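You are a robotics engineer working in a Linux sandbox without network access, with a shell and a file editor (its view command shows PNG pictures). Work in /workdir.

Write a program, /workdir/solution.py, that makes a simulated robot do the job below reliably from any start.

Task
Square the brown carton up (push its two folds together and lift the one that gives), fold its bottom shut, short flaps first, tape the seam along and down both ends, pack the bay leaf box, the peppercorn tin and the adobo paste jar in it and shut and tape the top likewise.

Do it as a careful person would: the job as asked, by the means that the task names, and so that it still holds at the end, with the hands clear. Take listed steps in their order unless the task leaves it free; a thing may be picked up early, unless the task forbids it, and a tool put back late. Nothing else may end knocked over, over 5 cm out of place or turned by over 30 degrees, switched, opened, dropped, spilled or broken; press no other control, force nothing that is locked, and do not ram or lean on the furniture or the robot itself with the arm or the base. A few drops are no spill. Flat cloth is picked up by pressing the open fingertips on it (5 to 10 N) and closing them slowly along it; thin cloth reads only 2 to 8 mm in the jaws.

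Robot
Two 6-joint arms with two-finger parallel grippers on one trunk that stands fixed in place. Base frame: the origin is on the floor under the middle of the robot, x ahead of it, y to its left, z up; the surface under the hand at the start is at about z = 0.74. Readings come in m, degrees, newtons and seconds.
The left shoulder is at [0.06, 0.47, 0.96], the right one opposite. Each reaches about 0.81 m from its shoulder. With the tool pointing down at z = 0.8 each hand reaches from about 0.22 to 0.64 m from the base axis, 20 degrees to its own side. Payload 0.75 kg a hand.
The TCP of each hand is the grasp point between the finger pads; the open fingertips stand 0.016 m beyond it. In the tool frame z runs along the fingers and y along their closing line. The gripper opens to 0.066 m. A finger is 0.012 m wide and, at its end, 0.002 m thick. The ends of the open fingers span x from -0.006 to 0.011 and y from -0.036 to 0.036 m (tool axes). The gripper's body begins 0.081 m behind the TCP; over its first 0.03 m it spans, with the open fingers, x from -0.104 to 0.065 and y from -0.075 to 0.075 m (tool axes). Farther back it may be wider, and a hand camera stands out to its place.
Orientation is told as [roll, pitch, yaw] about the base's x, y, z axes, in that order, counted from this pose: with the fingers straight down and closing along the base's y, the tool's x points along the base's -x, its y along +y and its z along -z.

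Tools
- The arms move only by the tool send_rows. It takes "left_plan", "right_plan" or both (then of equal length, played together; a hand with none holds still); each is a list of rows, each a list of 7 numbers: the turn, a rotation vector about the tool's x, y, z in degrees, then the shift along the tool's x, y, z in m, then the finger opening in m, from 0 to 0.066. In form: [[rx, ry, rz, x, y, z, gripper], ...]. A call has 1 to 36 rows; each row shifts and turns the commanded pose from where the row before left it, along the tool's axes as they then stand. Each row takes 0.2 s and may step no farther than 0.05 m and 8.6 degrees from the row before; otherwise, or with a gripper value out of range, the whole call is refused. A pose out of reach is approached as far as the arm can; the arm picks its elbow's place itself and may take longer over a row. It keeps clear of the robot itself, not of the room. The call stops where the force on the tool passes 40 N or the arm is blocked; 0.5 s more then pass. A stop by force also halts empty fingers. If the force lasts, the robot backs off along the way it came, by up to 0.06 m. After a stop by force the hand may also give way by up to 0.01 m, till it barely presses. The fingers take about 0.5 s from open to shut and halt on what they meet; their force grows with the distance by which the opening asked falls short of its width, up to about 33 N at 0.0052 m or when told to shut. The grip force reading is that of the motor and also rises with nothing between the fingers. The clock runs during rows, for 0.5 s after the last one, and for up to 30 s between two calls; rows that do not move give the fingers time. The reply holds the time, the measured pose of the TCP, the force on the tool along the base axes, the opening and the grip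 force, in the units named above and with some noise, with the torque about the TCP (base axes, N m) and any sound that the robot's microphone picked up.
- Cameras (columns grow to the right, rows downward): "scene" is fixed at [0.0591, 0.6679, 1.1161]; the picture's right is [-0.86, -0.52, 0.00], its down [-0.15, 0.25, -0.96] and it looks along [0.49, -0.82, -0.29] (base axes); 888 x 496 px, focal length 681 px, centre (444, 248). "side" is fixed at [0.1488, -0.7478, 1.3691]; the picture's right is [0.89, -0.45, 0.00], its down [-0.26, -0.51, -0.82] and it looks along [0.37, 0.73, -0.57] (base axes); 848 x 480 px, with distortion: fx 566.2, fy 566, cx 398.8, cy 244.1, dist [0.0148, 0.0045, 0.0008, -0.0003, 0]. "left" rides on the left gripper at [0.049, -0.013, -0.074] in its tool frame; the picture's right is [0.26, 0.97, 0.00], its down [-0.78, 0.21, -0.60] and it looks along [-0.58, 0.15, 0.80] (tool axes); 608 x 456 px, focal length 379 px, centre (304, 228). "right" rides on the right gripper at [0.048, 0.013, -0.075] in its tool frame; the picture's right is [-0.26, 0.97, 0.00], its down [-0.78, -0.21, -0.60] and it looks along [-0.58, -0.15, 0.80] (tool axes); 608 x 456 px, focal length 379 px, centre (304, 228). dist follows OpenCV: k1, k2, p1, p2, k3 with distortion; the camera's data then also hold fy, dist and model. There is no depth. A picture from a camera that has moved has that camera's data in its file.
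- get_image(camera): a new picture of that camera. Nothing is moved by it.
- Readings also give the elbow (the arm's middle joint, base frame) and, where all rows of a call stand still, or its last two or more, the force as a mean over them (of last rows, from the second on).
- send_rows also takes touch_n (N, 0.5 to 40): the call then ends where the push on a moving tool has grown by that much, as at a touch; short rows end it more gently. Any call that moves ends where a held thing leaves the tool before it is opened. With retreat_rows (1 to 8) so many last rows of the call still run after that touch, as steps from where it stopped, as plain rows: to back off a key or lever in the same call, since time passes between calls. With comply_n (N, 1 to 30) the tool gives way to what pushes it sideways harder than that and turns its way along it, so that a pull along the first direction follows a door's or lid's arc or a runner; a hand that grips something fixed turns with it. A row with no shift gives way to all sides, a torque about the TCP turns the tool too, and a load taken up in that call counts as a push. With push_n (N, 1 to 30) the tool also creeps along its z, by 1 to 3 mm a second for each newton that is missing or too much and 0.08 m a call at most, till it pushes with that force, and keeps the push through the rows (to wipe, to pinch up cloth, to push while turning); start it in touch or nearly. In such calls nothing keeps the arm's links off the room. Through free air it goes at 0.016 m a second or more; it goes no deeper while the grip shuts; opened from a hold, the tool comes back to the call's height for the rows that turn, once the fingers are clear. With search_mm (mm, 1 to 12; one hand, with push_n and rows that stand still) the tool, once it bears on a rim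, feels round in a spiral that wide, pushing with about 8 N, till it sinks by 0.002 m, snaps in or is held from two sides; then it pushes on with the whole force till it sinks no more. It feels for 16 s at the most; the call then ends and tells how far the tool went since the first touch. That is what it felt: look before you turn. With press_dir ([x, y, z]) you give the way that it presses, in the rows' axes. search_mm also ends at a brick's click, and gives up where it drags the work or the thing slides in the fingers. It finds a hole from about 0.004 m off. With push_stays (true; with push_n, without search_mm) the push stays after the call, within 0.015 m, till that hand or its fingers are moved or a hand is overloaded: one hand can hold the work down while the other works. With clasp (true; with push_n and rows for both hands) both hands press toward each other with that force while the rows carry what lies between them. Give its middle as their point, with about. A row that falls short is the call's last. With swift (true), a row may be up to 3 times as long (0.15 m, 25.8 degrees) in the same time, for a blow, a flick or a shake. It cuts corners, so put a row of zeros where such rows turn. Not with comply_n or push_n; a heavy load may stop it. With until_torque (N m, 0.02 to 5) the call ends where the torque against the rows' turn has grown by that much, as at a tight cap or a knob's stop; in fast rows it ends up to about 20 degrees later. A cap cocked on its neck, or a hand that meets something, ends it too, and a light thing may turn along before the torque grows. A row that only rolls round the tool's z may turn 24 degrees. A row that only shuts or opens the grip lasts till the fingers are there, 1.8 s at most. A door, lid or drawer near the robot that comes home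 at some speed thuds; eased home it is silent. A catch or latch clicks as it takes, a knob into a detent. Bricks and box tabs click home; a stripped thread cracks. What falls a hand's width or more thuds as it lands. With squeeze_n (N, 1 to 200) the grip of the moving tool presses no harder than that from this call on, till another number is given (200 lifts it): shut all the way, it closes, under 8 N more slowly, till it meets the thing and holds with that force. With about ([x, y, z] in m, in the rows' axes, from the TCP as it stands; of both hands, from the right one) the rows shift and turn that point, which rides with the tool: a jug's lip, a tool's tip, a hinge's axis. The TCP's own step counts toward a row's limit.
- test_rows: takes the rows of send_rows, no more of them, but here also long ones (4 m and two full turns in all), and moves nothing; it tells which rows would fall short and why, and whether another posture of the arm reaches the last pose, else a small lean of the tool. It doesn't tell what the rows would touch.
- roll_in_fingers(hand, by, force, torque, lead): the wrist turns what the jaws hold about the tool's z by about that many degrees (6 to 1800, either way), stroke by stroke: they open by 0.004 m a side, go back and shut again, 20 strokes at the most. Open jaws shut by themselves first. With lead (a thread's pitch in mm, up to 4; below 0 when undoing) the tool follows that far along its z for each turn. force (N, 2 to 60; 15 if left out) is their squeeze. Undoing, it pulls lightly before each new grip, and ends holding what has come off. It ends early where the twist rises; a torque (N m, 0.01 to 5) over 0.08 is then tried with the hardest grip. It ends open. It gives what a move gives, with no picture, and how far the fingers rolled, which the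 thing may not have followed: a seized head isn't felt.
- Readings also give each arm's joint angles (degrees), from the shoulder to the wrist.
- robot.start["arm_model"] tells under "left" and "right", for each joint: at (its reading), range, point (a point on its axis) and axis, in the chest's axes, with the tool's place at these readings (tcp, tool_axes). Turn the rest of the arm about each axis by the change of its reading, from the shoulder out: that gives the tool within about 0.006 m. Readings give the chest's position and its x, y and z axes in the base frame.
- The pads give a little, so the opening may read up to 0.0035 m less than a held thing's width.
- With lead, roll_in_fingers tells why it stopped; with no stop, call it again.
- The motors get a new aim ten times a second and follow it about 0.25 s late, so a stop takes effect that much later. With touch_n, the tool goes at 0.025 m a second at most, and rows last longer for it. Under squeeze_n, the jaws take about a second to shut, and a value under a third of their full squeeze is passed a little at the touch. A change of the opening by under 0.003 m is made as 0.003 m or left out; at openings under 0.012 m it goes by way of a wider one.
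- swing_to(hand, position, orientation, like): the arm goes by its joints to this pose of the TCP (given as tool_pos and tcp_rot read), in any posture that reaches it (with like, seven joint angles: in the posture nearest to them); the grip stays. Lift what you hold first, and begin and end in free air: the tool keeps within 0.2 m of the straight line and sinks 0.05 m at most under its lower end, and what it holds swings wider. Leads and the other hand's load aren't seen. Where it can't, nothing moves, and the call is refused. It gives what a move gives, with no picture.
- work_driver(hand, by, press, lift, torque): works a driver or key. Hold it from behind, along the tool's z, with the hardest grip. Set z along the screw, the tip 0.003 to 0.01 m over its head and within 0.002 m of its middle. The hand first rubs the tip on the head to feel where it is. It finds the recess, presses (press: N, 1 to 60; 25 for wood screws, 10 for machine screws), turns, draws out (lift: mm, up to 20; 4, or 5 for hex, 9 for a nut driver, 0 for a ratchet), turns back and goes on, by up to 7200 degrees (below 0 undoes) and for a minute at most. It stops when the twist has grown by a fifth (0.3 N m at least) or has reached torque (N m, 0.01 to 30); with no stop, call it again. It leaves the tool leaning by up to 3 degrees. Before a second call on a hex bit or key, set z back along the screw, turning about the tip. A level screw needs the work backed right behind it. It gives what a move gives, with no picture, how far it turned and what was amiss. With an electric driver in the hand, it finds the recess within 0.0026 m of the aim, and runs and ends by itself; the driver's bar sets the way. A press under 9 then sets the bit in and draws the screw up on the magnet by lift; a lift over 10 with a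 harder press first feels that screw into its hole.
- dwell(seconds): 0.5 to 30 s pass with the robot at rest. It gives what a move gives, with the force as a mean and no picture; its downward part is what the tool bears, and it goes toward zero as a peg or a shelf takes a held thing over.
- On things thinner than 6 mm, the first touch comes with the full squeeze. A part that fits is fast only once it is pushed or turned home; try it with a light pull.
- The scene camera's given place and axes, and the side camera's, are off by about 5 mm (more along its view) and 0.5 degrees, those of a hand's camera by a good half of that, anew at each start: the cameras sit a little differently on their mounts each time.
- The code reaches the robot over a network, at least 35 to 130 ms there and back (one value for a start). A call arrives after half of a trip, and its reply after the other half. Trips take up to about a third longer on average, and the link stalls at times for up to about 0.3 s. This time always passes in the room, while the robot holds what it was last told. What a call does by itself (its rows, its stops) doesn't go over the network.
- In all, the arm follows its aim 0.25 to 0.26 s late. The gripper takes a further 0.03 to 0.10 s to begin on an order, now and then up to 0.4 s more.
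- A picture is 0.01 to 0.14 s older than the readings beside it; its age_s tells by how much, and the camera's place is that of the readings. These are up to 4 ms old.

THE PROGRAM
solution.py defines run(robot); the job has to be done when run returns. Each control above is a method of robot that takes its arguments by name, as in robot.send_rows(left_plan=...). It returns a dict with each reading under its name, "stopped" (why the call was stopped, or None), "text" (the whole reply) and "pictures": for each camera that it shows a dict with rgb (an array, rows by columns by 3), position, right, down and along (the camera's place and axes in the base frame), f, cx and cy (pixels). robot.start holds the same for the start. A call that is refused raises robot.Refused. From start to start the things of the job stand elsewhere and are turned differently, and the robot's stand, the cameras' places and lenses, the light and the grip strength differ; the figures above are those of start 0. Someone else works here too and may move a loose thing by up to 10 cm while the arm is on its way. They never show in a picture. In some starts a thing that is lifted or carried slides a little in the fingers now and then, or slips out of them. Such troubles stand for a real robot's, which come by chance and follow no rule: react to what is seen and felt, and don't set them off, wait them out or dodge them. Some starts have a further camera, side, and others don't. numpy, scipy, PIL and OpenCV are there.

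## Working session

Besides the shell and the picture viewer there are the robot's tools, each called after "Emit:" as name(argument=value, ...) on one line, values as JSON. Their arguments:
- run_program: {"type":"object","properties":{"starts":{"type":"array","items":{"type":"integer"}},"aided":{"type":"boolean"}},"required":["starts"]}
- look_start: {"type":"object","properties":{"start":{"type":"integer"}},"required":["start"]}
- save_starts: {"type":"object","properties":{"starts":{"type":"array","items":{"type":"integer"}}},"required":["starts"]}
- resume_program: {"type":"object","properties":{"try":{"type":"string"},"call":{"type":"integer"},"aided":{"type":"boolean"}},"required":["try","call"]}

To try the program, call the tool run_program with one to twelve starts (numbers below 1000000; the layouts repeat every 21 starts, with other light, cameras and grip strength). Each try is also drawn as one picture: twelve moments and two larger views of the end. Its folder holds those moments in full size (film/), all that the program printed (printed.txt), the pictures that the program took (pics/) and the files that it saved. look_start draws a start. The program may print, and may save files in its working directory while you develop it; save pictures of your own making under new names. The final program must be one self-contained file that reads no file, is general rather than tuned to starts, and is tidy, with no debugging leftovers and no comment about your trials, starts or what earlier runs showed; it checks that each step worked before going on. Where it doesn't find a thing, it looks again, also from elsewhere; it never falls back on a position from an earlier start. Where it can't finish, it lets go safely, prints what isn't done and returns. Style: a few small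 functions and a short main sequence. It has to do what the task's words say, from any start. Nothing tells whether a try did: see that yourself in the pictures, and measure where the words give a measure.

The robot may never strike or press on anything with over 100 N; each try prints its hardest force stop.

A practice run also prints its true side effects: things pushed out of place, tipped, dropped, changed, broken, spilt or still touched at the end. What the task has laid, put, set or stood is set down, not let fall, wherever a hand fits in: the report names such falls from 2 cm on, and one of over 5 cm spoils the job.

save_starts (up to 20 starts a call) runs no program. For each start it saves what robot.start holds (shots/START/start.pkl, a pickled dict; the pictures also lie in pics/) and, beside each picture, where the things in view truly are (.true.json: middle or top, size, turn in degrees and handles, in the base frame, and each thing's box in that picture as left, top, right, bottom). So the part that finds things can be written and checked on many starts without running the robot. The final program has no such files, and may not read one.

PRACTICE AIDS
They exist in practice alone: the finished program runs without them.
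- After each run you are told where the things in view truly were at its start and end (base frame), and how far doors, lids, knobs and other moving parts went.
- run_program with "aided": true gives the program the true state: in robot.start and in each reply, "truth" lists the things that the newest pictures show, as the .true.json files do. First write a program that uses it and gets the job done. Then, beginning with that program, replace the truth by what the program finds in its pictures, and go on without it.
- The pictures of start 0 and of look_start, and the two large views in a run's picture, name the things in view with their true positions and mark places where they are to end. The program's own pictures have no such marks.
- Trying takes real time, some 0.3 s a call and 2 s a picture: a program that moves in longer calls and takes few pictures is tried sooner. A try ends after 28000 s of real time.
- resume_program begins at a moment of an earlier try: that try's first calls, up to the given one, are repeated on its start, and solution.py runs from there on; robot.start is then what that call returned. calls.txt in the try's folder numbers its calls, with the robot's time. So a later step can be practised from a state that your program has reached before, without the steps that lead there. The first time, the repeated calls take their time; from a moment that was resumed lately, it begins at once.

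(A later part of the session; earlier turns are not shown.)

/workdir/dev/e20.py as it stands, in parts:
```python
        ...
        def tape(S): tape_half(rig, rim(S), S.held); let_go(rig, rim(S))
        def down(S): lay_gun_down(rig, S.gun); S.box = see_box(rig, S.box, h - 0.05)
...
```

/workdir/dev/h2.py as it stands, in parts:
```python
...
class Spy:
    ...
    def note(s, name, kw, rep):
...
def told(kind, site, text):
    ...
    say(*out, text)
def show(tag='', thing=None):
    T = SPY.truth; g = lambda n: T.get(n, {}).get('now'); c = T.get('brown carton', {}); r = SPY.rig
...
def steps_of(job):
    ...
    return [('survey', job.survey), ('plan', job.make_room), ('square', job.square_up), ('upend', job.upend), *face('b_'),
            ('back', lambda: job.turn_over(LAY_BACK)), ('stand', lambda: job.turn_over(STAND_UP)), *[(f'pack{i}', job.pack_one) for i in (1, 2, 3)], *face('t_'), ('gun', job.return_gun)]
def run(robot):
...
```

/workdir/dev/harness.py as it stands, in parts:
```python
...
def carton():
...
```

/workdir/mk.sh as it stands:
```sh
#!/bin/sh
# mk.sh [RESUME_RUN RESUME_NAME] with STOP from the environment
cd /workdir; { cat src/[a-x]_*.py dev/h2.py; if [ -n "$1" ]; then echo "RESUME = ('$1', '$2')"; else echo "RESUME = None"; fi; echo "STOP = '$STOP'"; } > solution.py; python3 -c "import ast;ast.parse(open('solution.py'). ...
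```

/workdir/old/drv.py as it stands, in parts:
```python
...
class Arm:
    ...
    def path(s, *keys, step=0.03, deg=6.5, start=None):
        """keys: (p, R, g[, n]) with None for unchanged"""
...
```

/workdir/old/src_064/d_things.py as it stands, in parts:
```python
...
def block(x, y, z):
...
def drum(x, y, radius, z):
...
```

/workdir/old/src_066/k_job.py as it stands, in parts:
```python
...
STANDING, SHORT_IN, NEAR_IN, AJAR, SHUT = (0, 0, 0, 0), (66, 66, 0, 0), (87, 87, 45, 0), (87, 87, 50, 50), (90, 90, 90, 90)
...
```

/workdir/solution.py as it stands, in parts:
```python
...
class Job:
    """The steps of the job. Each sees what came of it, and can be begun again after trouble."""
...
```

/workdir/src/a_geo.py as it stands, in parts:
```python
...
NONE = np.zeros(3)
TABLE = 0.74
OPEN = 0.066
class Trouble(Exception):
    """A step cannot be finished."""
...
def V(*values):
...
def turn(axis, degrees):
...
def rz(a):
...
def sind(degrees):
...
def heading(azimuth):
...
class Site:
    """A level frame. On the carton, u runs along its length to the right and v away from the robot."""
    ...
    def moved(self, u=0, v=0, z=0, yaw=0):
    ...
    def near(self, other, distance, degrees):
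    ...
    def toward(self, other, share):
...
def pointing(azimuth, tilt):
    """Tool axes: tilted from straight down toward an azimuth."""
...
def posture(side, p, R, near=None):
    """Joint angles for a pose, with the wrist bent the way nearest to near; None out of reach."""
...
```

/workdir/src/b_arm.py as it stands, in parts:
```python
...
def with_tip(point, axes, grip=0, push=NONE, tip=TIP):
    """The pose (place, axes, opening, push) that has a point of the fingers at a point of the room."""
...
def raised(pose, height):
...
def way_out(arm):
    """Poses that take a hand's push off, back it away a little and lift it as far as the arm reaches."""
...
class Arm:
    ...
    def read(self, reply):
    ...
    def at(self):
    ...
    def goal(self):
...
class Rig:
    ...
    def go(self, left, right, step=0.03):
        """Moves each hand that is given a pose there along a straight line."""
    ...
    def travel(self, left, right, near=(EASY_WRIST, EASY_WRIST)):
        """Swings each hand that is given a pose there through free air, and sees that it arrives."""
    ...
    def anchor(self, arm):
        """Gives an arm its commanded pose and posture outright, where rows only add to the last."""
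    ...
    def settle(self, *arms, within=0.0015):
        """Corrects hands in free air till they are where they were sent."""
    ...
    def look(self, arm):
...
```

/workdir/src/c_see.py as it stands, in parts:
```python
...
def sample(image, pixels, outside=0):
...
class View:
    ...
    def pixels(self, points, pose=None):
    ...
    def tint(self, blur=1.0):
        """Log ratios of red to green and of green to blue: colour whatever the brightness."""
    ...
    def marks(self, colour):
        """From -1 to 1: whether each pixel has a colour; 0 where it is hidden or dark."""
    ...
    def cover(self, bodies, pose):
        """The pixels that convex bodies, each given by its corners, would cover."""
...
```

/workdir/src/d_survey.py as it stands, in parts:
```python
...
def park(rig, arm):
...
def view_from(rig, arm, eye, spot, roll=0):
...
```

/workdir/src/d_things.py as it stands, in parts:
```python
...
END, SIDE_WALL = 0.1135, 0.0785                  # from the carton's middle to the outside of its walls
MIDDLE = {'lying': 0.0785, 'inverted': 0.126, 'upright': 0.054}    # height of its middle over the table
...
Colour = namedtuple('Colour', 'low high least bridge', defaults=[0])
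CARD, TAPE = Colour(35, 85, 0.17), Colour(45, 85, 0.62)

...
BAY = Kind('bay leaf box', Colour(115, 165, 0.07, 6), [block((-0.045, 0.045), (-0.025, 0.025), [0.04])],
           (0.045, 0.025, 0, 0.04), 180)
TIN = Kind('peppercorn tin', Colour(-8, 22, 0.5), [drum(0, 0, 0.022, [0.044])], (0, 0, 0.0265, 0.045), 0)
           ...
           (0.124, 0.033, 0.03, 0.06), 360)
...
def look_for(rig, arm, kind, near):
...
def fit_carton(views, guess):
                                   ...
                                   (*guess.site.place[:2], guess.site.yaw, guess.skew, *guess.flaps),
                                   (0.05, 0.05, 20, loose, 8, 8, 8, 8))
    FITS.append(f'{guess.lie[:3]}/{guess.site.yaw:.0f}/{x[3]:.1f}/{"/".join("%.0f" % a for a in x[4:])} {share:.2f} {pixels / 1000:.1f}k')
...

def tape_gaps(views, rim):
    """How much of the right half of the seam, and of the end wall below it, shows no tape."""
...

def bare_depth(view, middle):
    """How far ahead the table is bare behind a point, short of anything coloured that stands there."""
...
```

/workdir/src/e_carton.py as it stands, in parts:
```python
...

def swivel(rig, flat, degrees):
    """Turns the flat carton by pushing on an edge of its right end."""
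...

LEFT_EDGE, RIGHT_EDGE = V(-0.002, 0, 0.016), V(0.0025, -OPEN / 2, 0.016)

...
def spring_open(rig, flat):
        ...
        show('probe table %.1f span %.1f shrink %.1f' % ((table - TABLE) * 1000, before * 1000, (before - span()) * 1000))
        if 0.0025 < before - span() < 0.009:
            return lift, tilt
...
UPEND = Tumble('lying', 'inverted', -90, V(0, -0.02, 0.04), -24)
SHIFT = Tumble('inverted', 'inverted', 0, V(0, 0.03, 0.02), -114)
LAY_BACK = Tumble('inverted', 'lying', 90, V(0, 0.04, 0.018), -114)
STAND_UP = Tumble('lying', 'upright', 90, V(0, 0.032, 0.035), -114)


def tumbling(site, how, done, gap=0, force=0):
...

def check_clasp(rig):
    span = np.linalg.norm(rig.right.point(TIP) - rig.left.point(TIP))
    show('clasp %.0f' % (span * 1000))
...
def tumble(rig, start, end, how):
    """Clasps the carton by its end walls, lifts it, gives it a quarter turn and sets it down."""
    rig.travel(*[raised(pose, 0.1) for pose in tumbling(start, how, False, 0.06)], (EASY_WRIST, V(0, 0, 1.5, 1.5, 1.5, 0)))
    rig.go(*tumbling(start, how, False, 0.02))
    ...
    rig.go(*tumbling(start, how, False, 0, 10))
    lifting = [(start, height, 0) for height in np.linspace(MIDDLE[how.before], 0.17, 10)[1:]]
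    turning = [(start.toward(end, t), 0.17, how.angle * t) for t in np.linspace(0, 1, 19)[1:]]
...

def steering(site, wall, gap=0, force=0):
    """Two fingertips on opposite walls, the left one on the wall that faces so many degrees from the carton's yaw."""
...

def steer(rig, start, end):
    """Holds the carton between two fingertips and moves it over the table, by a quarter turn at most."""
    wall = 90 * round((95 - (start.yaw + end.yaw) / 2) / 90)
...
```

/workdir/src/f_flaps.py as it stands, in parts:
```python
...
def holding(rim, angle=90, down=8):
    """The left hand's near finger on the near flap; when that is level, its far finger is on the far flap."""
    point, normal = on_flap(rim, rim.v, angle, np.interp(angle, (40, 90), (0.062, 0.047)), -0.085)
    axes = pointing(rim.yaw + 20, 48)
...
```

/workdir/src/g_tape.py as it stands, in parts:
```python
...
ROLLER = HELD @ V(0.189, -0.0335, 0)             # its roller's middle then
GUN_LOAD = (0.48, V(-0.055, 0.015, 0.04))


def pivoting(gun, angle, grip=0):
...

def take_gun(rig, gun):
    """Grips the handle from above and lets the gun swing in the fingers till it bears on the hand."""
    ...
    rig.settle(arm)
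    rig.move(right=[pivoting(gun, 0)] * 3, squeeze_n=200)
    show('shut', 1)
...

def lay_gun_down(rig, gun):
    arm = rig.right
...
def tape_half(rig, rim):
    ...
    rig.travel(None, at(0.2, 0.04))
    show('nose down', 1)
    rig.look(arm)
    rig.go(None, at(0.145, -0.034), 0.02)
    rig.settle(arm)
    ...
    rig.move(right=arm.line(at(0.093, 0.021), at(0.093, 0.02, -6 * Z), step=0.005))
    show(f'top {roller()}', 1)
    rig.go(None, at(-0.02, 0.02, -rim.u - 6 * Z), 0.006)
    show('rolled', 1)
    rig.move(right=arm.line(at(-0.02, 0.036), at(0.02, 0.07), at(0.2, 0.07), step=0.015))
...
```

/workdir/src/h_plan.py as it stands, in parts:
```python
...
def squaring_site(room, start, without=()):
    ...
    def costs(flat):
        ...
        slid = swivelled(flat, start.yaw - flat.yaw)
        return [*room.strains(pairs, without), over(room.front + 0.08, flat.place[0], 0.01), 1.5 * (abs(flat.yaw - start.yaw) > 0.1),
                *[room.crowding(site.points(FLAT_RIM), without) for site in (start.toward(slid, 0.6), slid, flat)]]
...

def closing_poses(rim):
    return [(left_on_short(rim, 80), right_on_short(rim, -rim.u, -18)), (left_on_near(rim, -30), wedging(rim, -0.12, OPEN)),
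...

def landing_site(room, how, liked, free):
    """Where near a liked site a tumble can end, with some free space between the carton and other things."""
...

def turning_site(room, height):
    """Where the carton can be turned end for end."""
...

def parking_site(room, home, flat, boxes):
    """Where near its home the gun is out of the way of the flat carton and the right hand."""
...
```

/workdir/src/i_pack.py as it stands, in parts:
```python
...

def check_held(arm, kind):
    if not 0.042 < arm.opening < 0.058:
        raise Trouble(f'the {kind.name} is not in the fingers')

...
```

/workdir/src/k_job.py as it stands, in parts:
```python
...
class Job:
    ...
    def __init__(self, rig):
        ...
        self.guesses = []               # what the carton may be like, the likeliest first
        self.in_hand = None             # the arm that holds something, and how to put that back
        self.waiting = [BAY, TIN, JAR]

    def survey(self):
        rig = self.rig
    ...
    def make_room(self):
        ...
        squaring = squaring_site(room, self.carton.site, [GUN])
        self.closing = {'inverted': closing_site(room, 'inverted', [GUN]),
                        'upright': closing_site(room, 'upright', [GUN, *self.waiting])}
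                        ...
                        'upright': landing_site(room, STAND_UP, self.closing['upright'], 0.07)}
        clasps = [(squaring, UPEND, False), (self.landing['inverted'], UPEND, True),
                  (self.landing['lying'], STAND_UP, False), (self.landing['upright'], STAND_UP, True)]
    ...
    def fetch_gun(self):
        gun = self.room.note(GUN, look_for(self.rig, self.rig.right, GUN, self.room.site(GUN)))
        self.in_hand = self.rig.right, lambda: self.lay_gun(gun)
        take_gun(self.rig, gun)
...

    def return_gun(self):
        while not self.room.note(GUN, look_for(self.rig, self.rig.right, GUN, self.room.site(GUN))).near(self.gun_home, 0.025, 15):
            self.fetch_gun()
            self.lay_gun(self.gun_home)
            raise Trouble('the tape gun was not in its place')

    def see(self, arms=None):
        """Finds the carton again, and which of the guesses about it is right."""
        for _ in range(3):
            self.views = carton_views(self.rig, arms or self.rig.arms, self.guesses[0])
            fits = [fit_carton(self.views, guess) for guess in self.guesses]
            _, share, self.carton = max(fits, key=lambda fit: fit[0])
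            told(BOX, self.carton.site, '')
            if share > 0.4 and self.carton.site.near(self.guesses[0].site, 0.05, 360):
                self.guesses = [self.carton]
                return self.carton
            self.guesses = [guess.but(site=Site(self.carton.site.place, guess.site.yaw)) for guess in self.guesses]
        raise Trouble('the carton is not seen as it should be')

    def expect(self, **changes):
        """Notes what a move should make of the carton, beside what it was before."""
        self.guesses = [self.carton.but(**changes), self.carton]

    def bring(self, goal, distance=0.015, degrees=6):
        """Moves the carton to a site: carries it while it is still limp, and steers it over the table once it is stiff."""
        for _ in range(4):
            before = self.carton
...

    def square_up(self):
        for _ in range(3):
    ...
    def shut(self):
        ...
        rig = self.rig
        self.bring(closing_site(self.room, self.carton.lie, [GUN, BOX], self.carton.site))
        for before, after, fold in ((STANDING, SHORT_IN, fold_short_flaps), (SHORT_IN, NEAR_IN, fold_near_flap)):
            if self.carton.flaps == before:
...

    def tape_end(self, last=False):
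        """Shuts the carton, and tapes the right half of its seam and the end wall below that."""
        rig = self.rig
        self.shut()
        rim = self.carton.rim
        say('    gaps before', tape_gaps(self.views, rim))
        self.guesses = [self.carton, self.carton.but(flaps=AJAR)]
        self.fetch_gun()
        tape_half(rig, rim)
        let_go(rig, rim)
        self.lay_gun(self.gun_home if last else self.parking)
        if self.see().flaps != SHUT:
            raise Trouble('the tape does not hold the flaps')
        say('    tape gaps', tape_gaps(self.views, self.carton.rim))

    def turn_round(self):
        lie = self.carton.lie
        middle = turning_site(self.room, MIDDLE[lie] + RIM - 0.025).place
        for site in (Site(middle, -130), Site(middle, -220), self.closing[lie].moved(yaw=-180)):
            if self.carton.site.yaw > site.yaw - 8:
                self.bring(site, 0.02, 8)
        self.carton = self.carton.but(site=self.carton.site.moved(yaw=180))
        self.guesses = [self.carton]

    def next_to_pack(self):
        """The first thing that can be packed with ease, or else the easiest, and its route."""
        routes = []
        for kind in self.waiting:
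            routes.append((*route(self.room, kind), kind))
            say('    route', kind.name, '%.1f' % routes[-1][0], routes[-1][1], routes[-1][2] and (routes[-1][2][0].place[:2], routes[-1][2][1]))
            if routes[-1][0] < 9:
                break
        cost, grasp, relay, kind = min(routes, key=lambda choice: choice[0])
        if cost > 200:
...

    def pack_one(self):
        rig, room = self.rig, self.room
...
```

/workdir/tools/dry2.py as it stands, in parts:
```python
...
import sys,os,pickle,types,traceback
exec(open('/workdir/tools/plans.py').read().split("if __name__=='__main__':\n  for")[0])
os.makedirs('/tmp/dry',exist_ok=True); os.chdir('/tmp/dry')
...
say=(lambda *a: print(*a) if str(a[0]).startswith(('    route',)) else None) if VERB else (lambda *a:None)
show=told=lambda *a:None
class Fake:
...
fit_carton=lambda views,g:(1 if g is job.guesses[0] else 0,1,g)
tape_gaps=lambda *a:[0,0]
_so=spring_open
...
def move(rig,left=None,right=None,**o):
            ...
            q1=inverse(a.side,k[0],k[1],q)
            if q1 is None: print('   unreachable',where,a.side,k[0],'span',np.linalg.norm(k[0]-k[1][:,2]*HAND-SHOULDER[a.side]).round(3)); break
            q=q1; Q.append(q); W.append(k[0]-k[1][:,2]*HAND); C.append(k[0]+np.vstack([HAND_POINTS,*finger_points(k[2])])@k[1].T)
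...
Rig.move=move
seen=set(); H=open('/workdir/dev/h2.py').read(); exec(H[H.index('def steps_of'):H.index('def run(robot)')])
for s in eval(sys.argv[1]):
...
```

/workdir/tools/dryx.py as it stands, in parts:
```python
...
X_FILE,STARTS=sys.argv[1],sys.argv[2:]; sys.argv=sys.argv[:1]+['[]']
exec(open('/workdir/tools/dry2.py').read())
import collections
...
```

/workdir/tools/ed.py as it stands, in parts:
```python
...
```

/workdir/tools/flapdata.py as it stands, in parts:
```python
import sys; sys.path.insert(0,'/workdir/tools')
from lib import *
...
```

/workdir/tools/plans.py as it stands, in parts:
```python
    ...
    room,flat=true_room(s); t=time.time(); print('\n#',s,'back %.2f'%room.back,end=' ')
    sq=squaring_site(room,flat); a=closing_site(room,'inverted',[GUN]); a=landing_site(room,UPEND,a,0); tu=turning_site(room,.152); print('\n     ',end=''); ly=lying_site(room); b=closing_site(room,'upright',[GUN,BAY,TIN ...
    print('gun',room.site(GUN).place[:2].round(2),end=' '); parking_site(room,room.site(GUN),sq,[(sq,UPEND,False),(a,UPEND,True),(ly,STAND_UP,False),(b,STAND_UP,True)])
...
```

```bash
cd /workdir; ls runs/064_start10/pics | tr '\n' ' ' | cut -c1-1200; echo; grep -n -E "packed|gripped|floor|saw" runs/064_start10/log.txt | cut -c1-150 | head -30; grep -n "lifted" runs/069_start3{16,31,29}/log.txt | sed -e 's/ b [-0-9/]* t [-0-9/]* \([0-9]\)/ \1/' | cut -c1-190
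```

```text
403_left.json 403_left.png 404_right.json 404_right.png 487_right.json 487_right.png 490_right.json 490_right.png 499_right.json 499_right.png 531_left.json 531_left.png 532_right.json 532_right.png 

runs/069_start316/log.txt:21:[62] lifted t=127 l:e-2/-0/-0 F4/-2/1 o66 r:e-1/-1/0 F5/-1/-10 o22 w 2.0 482/-207/742 -95/0 | 521/-641/926 0/40 in hand -37/9/35 
runs/069_start316/log.txt:99:[226] lifted t=418 l:e4/-1/-4 F-1/2/22 o66 r:e-1/-1/2 F3/-2/-10 o22 w 89.3 338/-177/866 -99/90 | 522/-661/959 0/3 in hand -37/9/4 
runs/069_start331/log.txt:132:[286] lifted t=505 l:e5/0/-1 F-2/2/25 o66 r:e2/-2/0 F2/-1/-10 o22 w 89.7 313/-171/866 -101/90 | 374/-593/925 8/40 in hand -35/15/36 
runs/069_start331/log.txt:161:[355] lifted t=619 l:e11/4/-2 F-3/10/26 o66 r:e1/1/2 F2/-2/-11 o22 w 89.9 340/-198/866 -93/90 | 373/-662/928 7/41 in hand -31/15/35 
runs/069_start329/log.txt:22:[59] lifted t=113 l:e-5/0/0 F3/-0/1 o66 r:e-0/-1/1 F1/-1/-11 o22 w 2.0 414/-201/742 -69/0 | 454/-538/951 16/13 in hand -57/18/11 
runs/069_start329/log.txt:110:[248] lifted t=440 l:e5/0/-3 F-2/1/24 o66 r:e-1/-2/-1 F2/-1/-10 o22 w 89.3 341/-174/866 -97/90 | 452/-676/957 13/3 in hand -56/18/3 
runs/069_start329/log.txt:135:[325] lifted t=568 l:e3/-1/-3 F-1/2/23 o66 r:e-1/-0/2 F2/-0/-12 o22 w 89.1 337/-164/866 -102/90 | 452/-674/962 13/2 in hand -56/19/1 
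runs/069_start329/log.txt:179:[443] lifted t=770 l:e4/-1/-4 F-2/1/21 o66 r:e1/3/1 F2/-1/-11 o22 w 89.7 331/-168/866 -103/90 | 453/-673/959 15/4 in hand -55/18/3 
```

```bash
cd /workdir; grep -l -E "packed|gripped" runs/*/log.txt runs/*/printed.txt 2>/dev/null | tr '\n' ' '; echo; for f in $(grep -l -E "packed" runs/*/log.txt | tail -2); do echo $f; grep -E "packed|gripped|floor|saw|lifted|TROUBLE|FAILED" $f | sed -e 's/ b [-0-9/]* t [-0-9/]* \([0-9]\)/ \1/' | cut -c1-170 | tail -22; done
```

```text
(no output)
```

```bash
cd /workdir; cp -r src old/src_069; cat > /tmp/e1.py <<'EOF'
import sys; sys.path.insert(0,'/workdir/tools')
from ed import *
# --- gun
between('src/g_tape.py', "    rig.move(right=[pivoting(gun, 0)] * 3, squeeze_n=200)", "def lay_gun_down", '''    rig.move(right=[pivoting(gun, 0)] * 5, squeeze_n=LOOSE_GRIP)
    show('shut', 1)
    check_gun(arm)
    arm.load = (0.25, NONE)
    rig.move(right=[pivoting(gun, angle) for angle in range(4, 45, 4)])
    show('pivoted', 1)
    arm.load = GUN_LOAD
    rig.go(None, raised(arm.pose, 0.015), 0.005)
    rig.move(right=[arm.pose] * 3, squeeze_n=200)
    rig.go(None, raised(arm.pose, 0.045), 0.015)
    show('lifted', 1)
    check_gun(arm)
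    peek(arm)


''')
sub('src/g_tape.py', "def take_gun(rig, gun):", '''def check_gun(arm):
    if not 0.017 < arm.opening < 0.029:
        raise Trouble('the tape gun is not in the fingers')


def take_gun(rig, gun):''')
sub('src/g_tape.py', "GUN_LOAD = (0.48, V(-0.055, 0.015, 0.04))\n", "GUN_LOAD = (0.48, V(-0.055, 0.015, 0.04))\nLOOSE_GRIP = 14                                  # a squeeze that carries it, but lets it swing\n")
sub('src/g_tape.py', "    show('nose down', 1)\n    rig.look(arm)\n", "    show('nose down', 1)\n    peek(arm)\n")
sub('src/g_tape.py', "    show(f'top {roller()}', 1)\n", "    show(f'top {roller()}', 1)\n    peek(rig.left)\n")
sub('src/i_pack.py', "    check_held(arm, kind)\n    rig.look(arm)\n", "    check_held(arm, kind)\n    peek(arm)\n")
sub('dev/h2.py', "def show(tag", "def peek(arm): SPY.rig.look(arm)\ndef show(tag")
# --- holding
sub('src/f_flaps.py', "(0.062, 0.047)), -0.085)", "(0.062, 0.047)), -0.068)")
sub('src/e_carton.py', "if 0.0025 < before - span() < 0.009", "if 0.0018 < before - span() < 0.009")
# --- swivel
between('src/e_carton.py', "def swivel(rig", "LEFT_EDGE", '''def swivelling(flat, degrees, share, gap=0):
    """The fingertips on an edge of the flat carton's right end, when it has made a share of a turn."""
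    point = swivelled(flat, degrees * share).at(0.215, -np.sign(degrees) * (0.132 + gap), 0.004)
    return with_tip(point, pointing(flat.yaw + 180, 0))


def swivel(rig, flat, degrees):
    """Turns the flat carton by pushing on that edge."""
    start = swivelling(flat, degrees, 0, 0.015)
    rig.travel(None, raised(start, 0.08))
    rig.go(None, raised(start, 0.015))
    rig.settle(rig.right)
    rig.go(None, start, 0.005)
    rig.move(right=rig.right.line(*[swivelling(flat, degrees, share) for share in np.linspace(0, 1, 6)],
                                  swivelling(flat, degrees, 1, 0.01), step=0.006))
    show('swivelled %.0f' % degrees)
    rig.go(None, raised(rig.right.pose, 0.08), 0.02)


''')
sub('src/h_plan.py', "over(room.front + 0.08, flat.place[0], 0.01), 1.5", "over(0.36, flat.place[0], 0.01), 1.5")
sub('src/h_plan.py', "def closing_poses(rim):", '''def swivelling_site(room, start, goal):
    """Where on its way to a goal the flat carton can be swivelled."""
    degrees = goal.yaw - start.yaw

    def costs(flat):
        pose = swivelling(flat, degrees, 0, 0.015)
        return [room.strain('right', pose), over(0.19, pose[0][0], 0.01),
                *[room.crowding(swivelled(flat, degrees * share).points(FLAT_RIM)) for share in (0, 0.5, 1)]]
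    return best_site(costs, swivelled(goal, -degrees), SEEDS[:1], V(0.02, 0.02, 0.01))


def closing_poses(rim):''')
between('src/h_plan.py', "def closing_poses(rim):", "def landing_site", '''def folding_poses(rim):
    return [(left_on_short(rim, 80), right_on_short(rim, -rim.u, -18)), (left_on_near(rim, -30), wedging(rim, -0.12, OPEN)),
            (left_on_near(rim, 72), wedging(rim, 0, OPEN)), (bracing(rim, 0.02), right_on_far(rim, -10))]


def taping_poses(rim):
    return [(holding(rim), rolling(rim, u, 0.07)) for u in (0.2, -0.02)]


def closing_site(room, carton, without, present=None):
    """Where the upper flaps can be shut and taped."""
    def costs(box):
        rim = carton.but(site=box).rim
        pairs = taping_poses(rim) + ([] if carton.flaps == SHUT else folding_poses(rim))
        return [*room.strains(pairs, without), room.crowding(box.points(rim_points(BOX)), without)]
    return best_site(costs, HOME, SEEDS, V(0.06, 0.06, 10), present)


''')
between('src/h_plan.py', "def turning_site", "def parking_site", '''def turning_site(room, carton):
    """Where the carton can be turned end for end."""
    def costs(box):
        stages = (-130, 180), (-130, 270), (-220, 270), (-220, 360)
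        pairs = [steering(carton.but(site=Site(box.place, yaw)).rim, wall, 0.015) for yaw, wall in stages]
        circle = box.points(drum(0, 0, math.hypot(END, SIDE_WALL), [0]))
        return [*room.strains(pairs, [GUN, BOX]), room.crowding(circle, [GUN, BOX])]
    return best_site(costs, HOME, SEEDS[:2], V(0.06, 0.06, 90), carton.site)


''')
# --- carrying and steering
sub('src/e_carton.py', "SHIFT = Tumble('inverted', 'inverted', 0, V(0, 0.03, 0.02), -114)\n", "")
sub('src/e_carton.py', "STAND_UP = Tumble('lying', 'upright', 90, V(0, 0.032, 0.035), -114)\n", "STAND_UP = Tumble('lying', 'upright', 90, V(0, 0.032, 0.035), -114)\nSHIFT = {lie: Tumble(lie, lie, 0, V(0, 0, 0.028), -14) for lie in ('inverted', 'upright')}\n")
between('src/e_carton.py', '    """Clasps the carton by its end walls, lifts', "    rig.travel(*[raised(pose, 0.1)", '    """Clasps the carton by its end walls, lifts it, gives it its turn and sets it down."""\n')
between('src/e_carton.py', "    lifting = [(start, height", "    check_clasp(rig)\n    rig.go(*tumbling(end", '''    top = 0.17 if how.angle else MIDDLE[how.before] + 0.025
    lifting = [(start, height, 0) for height in np.linspace(MIDDLE[how.before], top, 10)[1:]]
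    turning = [(start.toward(end, t), top, how.angle * t) for t in np.linspace(0, 1, 19)[1:]]
    for stages in (lifting[:3], lifting[3:], turning):
        check_clasp(rig)
        rig.move(*zip(*[clasping(*stage, how.offset, how.roll, 0, 10) for stage in stages]))
''')
between('src/e_carton.py', "def steering(site", "def steer(", '''def steering(rim, wall, gap=0, force=0):
    """Two fingertips on opposite walls, the left one on the wall that faces so many degrees from the carton's yaw."""
    line, veer = heading(rim.yaw + wall), 0.3 * (rim.yaw + wall - 95)
    reach = gap + (SIDE_WALL if wall % 180 else END)
    return [with_tip(rim.at(0, 0, -0.025) + line * side * reach, axes, 0, -line * side * force)
            for side, axes in ((1, pointing(veer - 72, 72)), (-1, pointing(veer + 100, 62)))]


''')
sub('src/e_carton.py', "and moves it over the table, by a quarter turn at most.", "and turns it on the table, by a quarter turn at most.")
# --- seeing
between('src/d_things.py', "def tape_gaps(", "def bare_depth", '''def slot_width(view, rim):
    """How wide the dark slot between the long flaps is."""
    points = rim.points(block(np.linspace(-0.02, 0.02, 9), np.arange(-0.04, 0.04, 0.001), [0.002]))
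    light = np.median(sample(view.rgb.mean(2), view.pixels(points)).reshape(9, -1), axis=0)
    return 0.001 * (light < 0.5 * np.percentile(light, 80)).sum()


def bare_length(view, rim, line):
    """How much of a line on the carton, in steps of 4 mm, has the colour of the card beside it: no tape."""
    warmth = view.tint(0.5).sum(2)
    along = lambda v: sample(warmth, view.pixels(rim.points(np.array(line) + Y * v)))
    card = np.median([along(v) for v in (-0.04, -0.035, 0.035, 0.04)])
    contrast = np.min([np.max([np.abs(along(side * v) - card) for v in (0.007, 0.011, 0.015)], axis=0) for side in (-1, 1)], axis=0)
    say('      contrast %.2f' % card, (contrast * 100).astype(int))
    return 0.004 * (contrast < 0.18).sum()


def is_taped(rig, above, rim):
    """Whether tape is seen all along the right half of the seam, and down the end wall below it."""
    aside = view_from(rig, rig.right, rim.at(0.33, 0, 0.17), rim.at(END, 0, -0.01), rim.yaw + 180)
    seam = bare_length(above, rim, [(u, 0, 0.003) for u in np.arange(0, 0.106, 0.004)])
    wall = bare_length(aside, rim, [(END, 0, -z) for z in np.arange(0.008, 0.035, 0.004)])
    say('    tape gaps', seam, wall)
    return seam < 0.01 and wall < 0.006


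''')
sub('src/d_things.py', "CARD, TAPE = Colour(35, 85, 0.17), Colour(45, 85, 0.62)", "CARD = Colour(35, 85, 0.17)")
sub('src/d_things.py', "(0.05, 0.05, 20, loose, 8, 8, 8, 8))", "(0.05, 0.05, 20, loose, *[0.1 if guess.flaps == SHUT else 8] * 4))")
EOF
python3 /tmp/e1.py; sed -n 1,200p src/k_job.py >/dev/null; python3 - <<'EOF'
import sys; sys.path.insert(0,'/workdir/tools')
from flapdata import *
import lib
lib.say=lambda *a: None
for run in sorted(glob.glob('/workdir/runs/069_*'))+['/workdir/runs/064_start10']:
    r=run.split('/')[-1]
    try: L=carton_looks(r)
    except Exception as e: print(r,e); continue
    print(r,[(c,int(f[2]),int(f[3]),int(1000*slot_width(g[-1],Carton(s,lie,SHUT,0,0).rim))) for c,g,s,lie,f in L if f[3]>20][:9])
EOF
```

```text
069_start316 [(209, 90, 53, 21), (229, 90, 53, 0), (256, 52, 52, 38), (262, 52, 52, 37), (283, 90, 53, 18), (288, 52, 52, 37), (309, 90, 53, 18), (314, 52, 52, 36), (333, 90, 53, 16)]
069_start318 [(180, 90, 88, 0), (199, 90, 88, 60), (225, 52, 52, 38), (231, 52, 52, 39), (242, 52, 52, 37), (249, 52, 52, 38)]
069_start320 [(212, 90, 53, 19), (230, 90, 53, 56), (257, 52, 52, 36), (263, 52, 52, 37), (280, 52, 52, 39), (301, 90, 53, 19), (306, 52, 52, 37), (327, 90, 53, 19), (332, 52, 52, 37)]
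069_start322 []
069_start323 [(228, 90, 53, 18), (233, 52, 52, 38), (255, 90, 53, 16), (260, 52, 52, 36), (271, 52, 52, 38)]
069_start324 [(221, 90, 85, 0), (237, 90, 84, 0), (262, 52, 42, 45), (268, 52, 42, 46), (275, 52, 42, 46), (284, 52, 42, 47)]
069_start326 [(214, 90, 53, 20), (234, 90, 53, 0), (261, 52, 52, 37), (267, 52, 52, 37), (290, 90, 53, 17), (308, 90, 53, 62), (334, 52, 52, 37), (340, 52, 52, 36), (351, 52, 52, 37)]
069_start327 [(243, 90, 87, 0), (248, 52, 52, 38), (275, 85, 52, 19), (294, 85, 52, 0), (323, 52, 44, 43), (329, 52, 44, 44), (335, 52, 44, 46)]
069_start329 [(235, 90, 85, 2), (251, 90, 85, 0), (278, 52, 52, 37), (284, 52, 52, 38), (307, 90, 53, 18), (328, 90, 53, 0), (354, 52, 52, 37), (360, 52, 52, 37), (375, 52, 52, 39)]
069_start331 [(232, 90, 53, 19), (237, 52, 52, 39), (254, 52, 52, 40), (273, 90, 86, 1), (289, 90, 85, 0), (313, 90, 90, 0), (319, 90, 90, 0), (341, 90, 90, 0), (358, 90, 90, 0)]
069_start332 [(215, 90, 85, 2), (231, 52, 52, 38), (246, 52, 52, 38), (267, 90, 88, 1), (281, 52, 52, 37), (305, 90, 90, 0), (322, 52, 52, 36), (345, 90, 89, 0)]
069_start335 [(184, 90, 89, 0), (205, 90, 89, 63), (232, 53, 53, 37), (238, 53, 53, 37), (245, 53, 53, 37), (252, 53, 53, 36)]
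064_start10 []
```

```bash
cd /workdir; cat > /tmp/e2.py <<'EOF'
import sys; sys.path.insert(0,'/workdir/tools')
from ed import *
K='src/k_job.py'
sub(K, "        self.in_hand = None             # the arm that holds something, and how to put that back\n",
 "        self.in_hand = None             # the arm that holds something, what that is, and how to put it back\n")
sub(K, "        self.waiting = [BAY, TIN, JAR]\n", "        self.waiting = [BAY, TIN, JAR]\n        self.flaws = []\n")
between(K, "        self.closing = {'inverted'", "        clasps = ", '''        inverted = closing_site(room, self.carton.but(lie='inverted'), [GUN])
        upright = closing_site(room, self.carton.but(lie='upright'), [GUN, *self.waiting])
        self.landing = {'inverted': landing_site(room, UPEND, inverted, 0), 'lying': lying_site(room),
                        'upright': landing_site(room, STAND_UP, upright, 0.07)}
''')
sub(K, "self.in_hand = self.rig.right, lambda: self.lay_gun(gun)", "self.in_hand = self.rig.right, GUN, lambda: self.lay_gun(gun)")
between(K, "    def return_gun(self):", "    def expect(", '''    def return_gun(self):
        for _ in range(3):
            if look_for(self.rig, self.rig.right, GUN, self.room.site(GUN)).near(self.gun_home, 0.025, 15):
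                return
            self.fetch_gun()
            self.lay_gun(self.gun_home)
        raise Trouble('the tape gun is not in its place')

    def see(self, arms=None):
        """Finds the carton again, and which of the guesses about it is right."""
        for _ in range(3):
            self.views = carton_views(self.rig, arms or self.rig.arms, self.guesses[0])
            fits = sorted((fit_carton(self.views, guess) for guess in self.guesses), key=lambda fit: -fit[0])
            if {SHUT, AJAR} <= {guess.flaps for guess in self.guesses}:
                is_shut = slot_width(self.views[-1], fits[0][2].rim) < 0.005
                say('      slot %.0f' % (1000 * slot_width(self.views[-1], fits[0][2].rim)))
                fits = [fit for fit in fits if (fit[2].flaps == SHUT) == is_shut]
            _, share, self.carton = fits[0]
            told(BOX, self.carton.site, '')
            if share > 0.4 and self.carton.site.near(self.guesses[0].site, 0.05, 360):
                self.guesses = [self.carton]
                return self.carton
            self.guesses = [guess.but(site=Site(self.carton.site.place, guess.site.yaw)) for guess in self.guesses]
        raise Trouble('the carton is not seen as it should be')

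''')
between(K, "    def bring(self", "    def square_up", '''    def carry(self, choose):
        """Carries the carton to the site that is chosen for it, unless it may stay where it is."""
        for _ in range(3):
            before, goal = self.carton, choose()
            if before.site.near(goal, 0.012, 5):
                return
            self.expect(site=goal)
            tumble(self.rig, before.site, goal, SHIFT[before.lie])
            self.see()
        raise Trouble('the carton could not be moved to its place')

    def place_flat(self):
        for tries in range(8):
            flat = look_for(self.rig, self.rig.right, FLAT, self.carton.site.moved(u=0.075)).moved(u=-0.075)
            self.carton = self.carton.but(site=flat, skew=90)
            goal = squaring_site(self.room, flat)
            if flat.near(goal, 0.006 + 0.002 * tries, 2 + 0.5 * tries):
                return
            degrees = goal.yaw - flat.yaw
            stop = swivelling_site(self.room, flat, goal) if abs(degrees) > 2 else goal
            if abs(degrees) > 2 and flat.near(stop, 0.025, 1):
                self.expect(site=swivelled(flat, degrees))
                swivel(self.rig, flat, degrees)
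            else:
                self.expect(site=Site(stop.place, flat.yaw))
                slide(self.rig, flat, stop.place)
            self.carton = self.guesses[0]
        raise Trouble('the flat carton could not be moved to its place')

''')
sub(K, "        self.bring(closing_site(self.room, self.carton.lie, [GUN, BOX], self.carton.site))\n",
       "        self.carry(lambda: closing_site(self.room, self.carton, [GUN, BOX], self.carton.site))\n")
between(K, "    def tape_end(self", "    def next_to_pack", '''    def tape_end(self, last=False):
        """Shuts the carton, and tapes the right half of its seam and the end wall below that."""
        rig = self.rig
        for _ in range(3):
            self.shut()
            rim = self.carton.rim
            self.guesses = [self.carton, self.carton.but(flaps=AJAR)]
            self.fetch_gun()
            tape_half(rig, rim)
            let_go(rig, rim)
            self.lay_gun(self.gun_home if last else self.parking)
            if self.see().flaps != SHUT:
                raise Trouble('the tape does not hold the flaps')
            if is_taped(rig, self.views[-1], self.carton.rim):
                return
        self.flaws.append('the tape has a gap')

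    def turn_round(self):
        """Turns the carton end for end, in three stages."""
        if self.carton.site.yaw > -120:
            self.carry(lambda: turning_site(self.room, self.carton))
            self.pivot = self.carton.site.place
        for yaw in (-130, -220, HOME.yaw - 180):
            before = self.carton
            if before.site.yaw > yaw + 10:
                self.expect(site=Site(self.pivot, yaw))
                steer(self.rig, before.rim, self.guesses[0].rim)
                if self.see().site.yaw > yaw + 10:
                    raise Trouble('the carton did not turn round')
        self.carton = self.carton.but(site=self.carton.site.moved(yaw=180))
        self.guesses = [self.carton]

''')
between(K, "    def pack_one(self):", None, '''    def is_packed(self, kind):
        """Looks into the carton, and strikes a thing off if it is seen there."""
        box = self.carton.site
        view = view_from(self.rig, self.rig.right, box.at(0, 0, 0.38), box.place, 40)
        inside = view.cover([box.points(block((-0.105, 0.105), (-0.07, 0.07), (0.01, 0.05)))], view.pose)
        say('    inside', [(k.name[:3], int((view.marks(k.colour)[inside > 0] > 0.5).sum())) for k in (BAY, TIN, JAR)])
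        if (view.marks(kind.colour)[inside > 0] > 0.5).sum() < 600:
            return False
        self.waiting.remove(kind)
        del self.room.things[kind.name]
        return True

    def pack_one(self):
        """Takes the next thing to the carton, by way of a spot between the hands if need be."""
        rig, room = self.rig, self.room
        room.note(BOX, self.carton.site)
        for _ in range(4):
            kind, grasp, relay = self.next_to_pack()
            arm = getattr(rig, grasp.side)
            park(rig, rig.left if arm is rig.right else rig.right)
            before = room.site(kind)
            item = room.note(kind, look_for(rig, arm, kind, before))
            if not item.near(before, 0.02, 360) or kind.period and abs(sind(item.yaw - before.yaw)) > 0.17:
                continue
            self.in_hand = arm, kind, lambda: put_down(rig, arm, kind, item, grasp)
            pick(rig, arm, kind, item, grasp)
            if relay:
                put_down(rig, arm, kind, room.note(kind, relay[0]), relay[1])
                self.in_hand = None
                continue
            put_in(rig, kind, self.carton.site)
            self.in_hand = None
            if not self.is_packed(kind):
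                self.flaws.append(f'the {kind.name} is not seen in the carton')
                self.waiting.remove(kind)
                del room.things[kind.name]
            return self.see()
        raise Trouble(f'the {kind.name} could not be brought to the carton')

    def pack(self, count):
        while len(self.waiting) > 3 - count:
            self.pack_one()

    def withdraw(self):
        """Lifts both hands clear; puts back what one of them holds, or looks for what it has lost."""
        rig = self.rig
        rig.move(*[arm.line(*way_out(arm), step=0.015) for arm in rig.arms])
        for arm in rig.arms:
            rig.anchor(arm)
        if not self.in_hand:
            return
        (arm, kind, put_back), self.in_hand = self.in_hand, None
        if arm.grip == 0 and arm.opening > 0.012:
            return put_back()
        arm.load, arm.lever = (0, NONE), NONE
        if arm.grip == 0:
            below = self.room.note(kind, Site(V(*arm.at[0][:2], TABLE), self.room.site(kind).yaw))
            if kind is GUN or not self.is_packed(kind):
                self.room.note(kind, look_for(rig, arm, kind, below))

    def insist(self, step, *details):
        """Tries a step till it works; after trouble, withdraws and looks at the carton first."""
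        for tries in range(4):
            try:
                if tries:
                    self.withdraw()
                    if self.guesses:
                        self.see()
                return step(*details)
            except Trouble as error:
                trouble = error
                say('TROUBLE', error, '@', [f.name for f in traceback.extract_tb(error.__traceback__)][1:])
        raise trouble
''')
sub('dev/h2.py', "(f'pack{i}', job.pack_one)", "(f'pack{i}', lambda i=i: job.pack(i))")
sub('tools/dry2.py', "show=told=lambda *a:None", "show=told=peek=lambda *a:None")
sub('tools/dry2.py', "tape_gaps=lambda *a:[0,0]", "bare_length=slot_width=lambda *a:0\ndef _ip(s,kind):\n    view_from(s.rig, s.rig.right, s.carton.site.at(0, 0, 0.38), s.carton.site.place, 40); return False\nJob.is_packed=_ip")
sub('tools/plans.py', "a=closing_site(room,'inverted',[GUN])", "C=Carton(HOME,'inverted',STANDING,0,0); a=closing_site(room,C,[GUN])")
sub('tools/plans.py', "turning_site(room,.152)", "turning_site(room,C.but(site=a))")
sub('tools/plans.py', "closing_site(room,'upright',", "closing_site(room,C.but(lie='upright'),")
EOF
python3 /tmp/e2.py; time ./dry
```

```text
# 0 t 1077 calls 495 
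# 2 t 1077 calls 495 
# 4 t 1077 calls 495 
# 6 t 1053 calls 487 
   unreachable t_tape1:tumble:165 left [ 0.4844 -0.0447  0.8246] span 0.576
FAILED t_tape1 ['le "/workdir/src/b_arm.py", line 152, in move', 'File "/workdir/src/b_arm.py", line 84, in row', 'le "/workdir/src/b_arm.py", line 70, in solve'] the left hand cannot reach [ 0.484 -0.045  0.825]
# 8 t 712 calls 323 pack1:pick:87 r adobo paste jar -3; pack1:pick:89 r adobo paste jar 3
# 10 t 1106 calls 496 
# 12 t 1077 calls 501 
   unreachable t_tape1:tumble:165 left [ 0.4555 -0.0933  0.8246] span 0.57
FAILED t_tape1 ['le "/workdir/src/b_arm.py", line 152, in move', 'File "/workdir/src/b_arm.py", line 84, in row', 'le "/workdir/src/b_arm.py", line 70, in solve'] the left hand cannot reach [ 0.456 -0.093  0.825]
# 14 t 717 calls 323 square:square:114 l peppercorn tin 5; square:square:122 l peppercorn tin 6; pack1:pick:87 r peppercorn tin 5
   unreachable t_spin:steer:205 right [ 0.2784 -0.2954  0.8293] span 0.211
FAILED t_spin ['le "/workdir/src/b_arm.py", line 152, in move', 'File "/workdir/src/b_arm.py", line 84, in row', 'le "/workdir/src/b_arm.py", line 70, in solve'] the right hand cannot reach [ 0.278 -0.295  0.829]
# 16 t 951 calls 445 
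# 18 t 1058 calls 495 
# 20 t 1061 calls 469 
# 1 t 1037 calls 477 pack1:put_down:100 l carton 8
# 3 t 1074 calls 489 
# 5 t 1066 calls 494 t_tape1:fold_long_flaps:119 l wrist [ 0.13 -0.03  1.02]
# 7 t 1091 calls 496 
# 9 t 1130 calls 519 
# 11 t 1072 calls 489 
# 13 t 1065 calls 495 
# 15 t 1115 calls 501 
   unreachable t_tape1:tumble:165 left [ 0.4706 -0.0727  0.8246] span 0.569
FAILED t_tape1 ['le "/workdir/src/b_arm.py", line 152, in move', 'File "/workdir/src/b_arm.py", line 84, in row', 'le "/workdir/src/b_arm.py", line 70, in solve'] the left hand cannot reach [ 0.471 -0.073  0.825]
# 17 t 706 calls 317 square:square:114 l bay leaf box -8; square:square:122 l tray 5 bay leaf box -0; stand:tumble:179 l bay leaf box 4
# 19 t 1061 calls 477 
real	1m33.331s
user	3m0.860s
sys	0m0.208s
```

```bash
cd /workdir; cat > /tmp/e3.py <<'EOF'
import sys; sys.path.insert(0,'/workdir/tools')
from ed import *
sub('src/e_carton.py', "SHIFT = {lie: Tumble(lie, lie, 0, V(0, 0, 0.028), -14) for lie in ('inverted', 'upright')}\n", "")
sub('src/h_plan.py', "def parking_site", '''def shifting(room, carton, goal):
    """The tumble without a turn that takes the carton to a goal, clasped as near to its middle as the arms allow."""
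    def cost(how):
        pairs = [tumbling(site, how, False, gap) for site in (carton.site, goal) for gap in (0, 0.02)]
        return sum(room.strains(pairs, [GUN, BOX])) + (how.offset[1] / 0.02) ** 2
    return min((Tumble(carton.lie, carton.lie, 0, V(0, v, 0.034), -14) for v in np.linspace(-0.04, 0.04, 9)), key=cost)


def parking_site''')
sub('src/k_job.py', "SHIFT[before.lie])", "shifting(self.room, before, goal))")
EOF
python3 /tmp/e3.py; python3 - <<'EOF'
exec(open('/workdir/tools/lib.py').read())
for x in (0.35,0.365,0.38,0.41):
  for lie in ('upright','inverted'):
    out=[]
    for yaw,wall in ((-98,180),(-130,180),(-130,270),(-175,270),(-220,270),(-220,360),(-278,360)):
        rim=Carton(Site(V(x,-.18,TABLE),yaw),lie,SHUT,0,0).rim
        p=steering(rim,wall,0.035)[1]; q=np.degrees(posture('right',*p[:2])); out.append('%d/%d/%d'%(q[1],q[2],q[4]))
    print(x,lie,out)
EOF
```

```text
0.35 upright ['26/132/69', '19/155/62', '42/93/81', '29/124/70', '20/150/61', '46/86/85', '26/132/69']
0.35 inverted ['12/133/75', '-2/155/65', '33/93/86', '17/124/75', '0/150/62', '37/86/90', '12/133/75']
0.365 upright ['27/129/69', '20/152/62', '44/89/82', '30/120/70', '21/147/61', '48/81/86', '27/129/69']
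0.365 inverted ['13/129/75', '0/152/65', '35/89/87', '18/120/75', '2/147/62', '39/81/91', '13/129/75']
0.38 upright ['28/126/70', '20/149/62', '46/84/84', '32/117/71', '22/144/61', '50/76/88', '28/126/70']
0.38 inverted ['15/126/76', '1/149/65', '38/84/88', '20/117/76', '4/144/62', '42/76/92', '15/126/76']
0.41 upright ['31/119/71', '22/143/62', '51/74/87', '35/110/73', '24/138/61', '56/64/91', '31/119/71']
0.41 inverted ['19/119/77', '5/143/66', '43/74/91', '24/110/77', '8/138/63', '48/64/96', '19/119/77']
```

```bash
cd /workdir; sed -i "s/'span',np.linalg.norm(k\[0\]-k\[1\]\[:,2\]\*HAND-SHOULDER\[a.side\]).round(3))/'span',np.linalg.norm(k[0]-k[1][:,2]*HAND-SHOULDER[a.side]).round(3),'q',np.degrees(q).round())/" tools/dry2.py; (python3 tools/dry2.py "[16,8]" > /tmp/d0.txt 2>&1 &  python3 tools/dry2.py "[14,17]" > /tmp/d1.txt; wait); cut -c1-400 /tmp/d0.txt /tmp/d1.txt
```

```text
   unreachable t_spin:steer:204 right [ 0.2784 -0.2954  0.8293] span 0.211 q [   1.   21.  150.   89.   62. -169.]
FAILED t_spin ['le "/workdir/src/b_arm.py", line 152, in move', 'File "/workdir/src/b_arm.py", line 84, in row', 'le "/workdir/src/b_arm.py", line 70, in solve'] the right hand cannot reach [ 0.278 -0.295  0.829]
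# 16 t 951 calls 445 
# 8 t 1052 calls 488 pack1:pick:87 r adobo paste jar -3; pack1:pick:89 r adobo paste jar 3
# 14 t 1056 calls 488 square:square:114 l peppercorn tin 5; square:square:122 l peppercorn tin 6; pack1:pick:87 r peppercorn tin 5
# 17 t 1046 calls 482 square:square:114 l bay leaf box -8; square:square:122 l tray 5 bay leaf box -0; stand:tumble:178 l bay leaf box 4
```

```bash
cd /workdir; python3 - <<'EOF'
exec(open('/workdir/tools/lib.py').read())
for x in (0.35,0.41):
  for lie in ('upright','inverted'):
   for side in (0,1):
    out=[]
    for yaw,wall in ((-98,180),(-130,180),(-130,270),(-175,270),(-220,270),(-220,360),(-278,360)):
        rim=Carton(Site(V(x,-.18,TABLE),yaw),lie,SHUT,0,0).rim
        p=steering(rim,wall,0.035)[side]; q=np.degrees(posture(('left','right')[side],*p[:2])); out.append('%d/%d/%d'%(q[3],q[4],q[5]))
    print(x,lie,side,out)
p=steering(rim,180,0.035)[1]; print(np.degrees(posture('right',p[0],p[1])),np.degrees(posture('right',p[0],p[1]@rz(0.2))))
EOF
```

```text
0.35 upright 0 ['-143/44/160', '-110/44/133', '153/40/-164', '-159/41/168', '-113/41/134', '151/45/-165', '-143/44/160']
0.35 upright 1 ['65/69/-158', '86/62/-174', '58/81/-138', '66/70/-152', '92/61/-170', '55/85/-136', '65/69/-158']
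0.35 inverted 0 ['-136/37/151', '-102/42/123', '147/32/-157', '-154/32/162', '-105/38/123', '145/37/-157', '-136/37/151']
0.35 inverted 1 ['61/75/-145', '75/65/-150', '57/86/-130', '63/75/-140', '82/62/-147', '55/90/-129', '61/75/-145']
0.41 upright 0 ['-130/42/150', '-97/45/119', '163/36/-169', '-146/38/159', '-99/42/119', '161/41/-169', '-130/42/150']
0.41 upright 1 ['64/71/-150', '83/62/-164', '56/87/-130', '64/73/-144', '87/61/-160', '55/91/-126', '64/71/-150']
0.41 inverted 0 ['-122/37/140', '-90/44/109', '159/28/-164', '-139/31/150', '-92/41/110', '157/32/-164', '-122/37/140']
0.41 inverted 1 ['61/77/-139', '75/66/-145', '56/91/-123', '62/77/-134', '79/63/-143', '55/96/-120', '61/77/-139']
[  53.4207   23.9465  111.777  -149.3186   19.8569  156.2058] [  53.4207   23.9465  111.777  -149.3186   19.8569  167.665 ]
```

```bash
cd /workdir; cat > /tmp/e4.py <<'EOF'
import sys; sys.path.insert(0,'/workdir/tools')
from ed import *
sub('src/e_carton.py', "(-1, pointing(veer + 100, 62)))]", "(-1, pointing(veer + 100, 62) @ turn(Z, 16)))]")
EOF
python3 /tmp/e4.py; python3 tools/dry2.py "[16]" | cut -c1-300
cat > dev/t1.py <<'EOF'
def steps_of(job):
    def guns():
        global LOOSE_GRIP
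        for LOOSE_GRIP in (14, 9 if SPY.start['right_tool_pos'][0] * 1e4 % 2 < 1 else 20):
            say('    LOOSE', LOOSE_GRIP)
            job.fetch_gun()
            job.rig.travel(None, rolling(Site(V(0.41, -0.18, 0.93), -98), 0.2, 0.04)); show('nose down', 1); peek(job.rig.right)
            job.lay_gun(job.parking)
        LOOSE_GRIP = 14
    def virtual():
        job.carton = Carton(job.landing['upright'].moved(z=0.005), 'upright', STANDING, False, 0)
        job.guesses = []; Job.see = lambda *a: None
    return [('survey', job.survey), ('plan', job.make_room), ('guns', guns), ('flat', job.place_flat), ('virtual', virtual), *[(f'pack{i}', lambda i=i: job.pack(i)) for i in (1, 2, 3)]]
EOF
./mk.sh; cat dev/t1.py >> solution.py; python3 -c "
for s in range(340,362): print(s, s%21, end=' | ')"
```

```text
# 16 t 1077 calls 502 
340 4 | 341 5 | 342 6 | 343 7 | 344 8 | 345 9 | 346 10 | 347 11 | 348 12 | 349 13 | 350 14 | 351 15 | 352 16 | 353 17 | 354 18 | 355 19 | 356 20 | 357 0 | 358 1 | 359 2 | 360 3 | 361 4 | 
```

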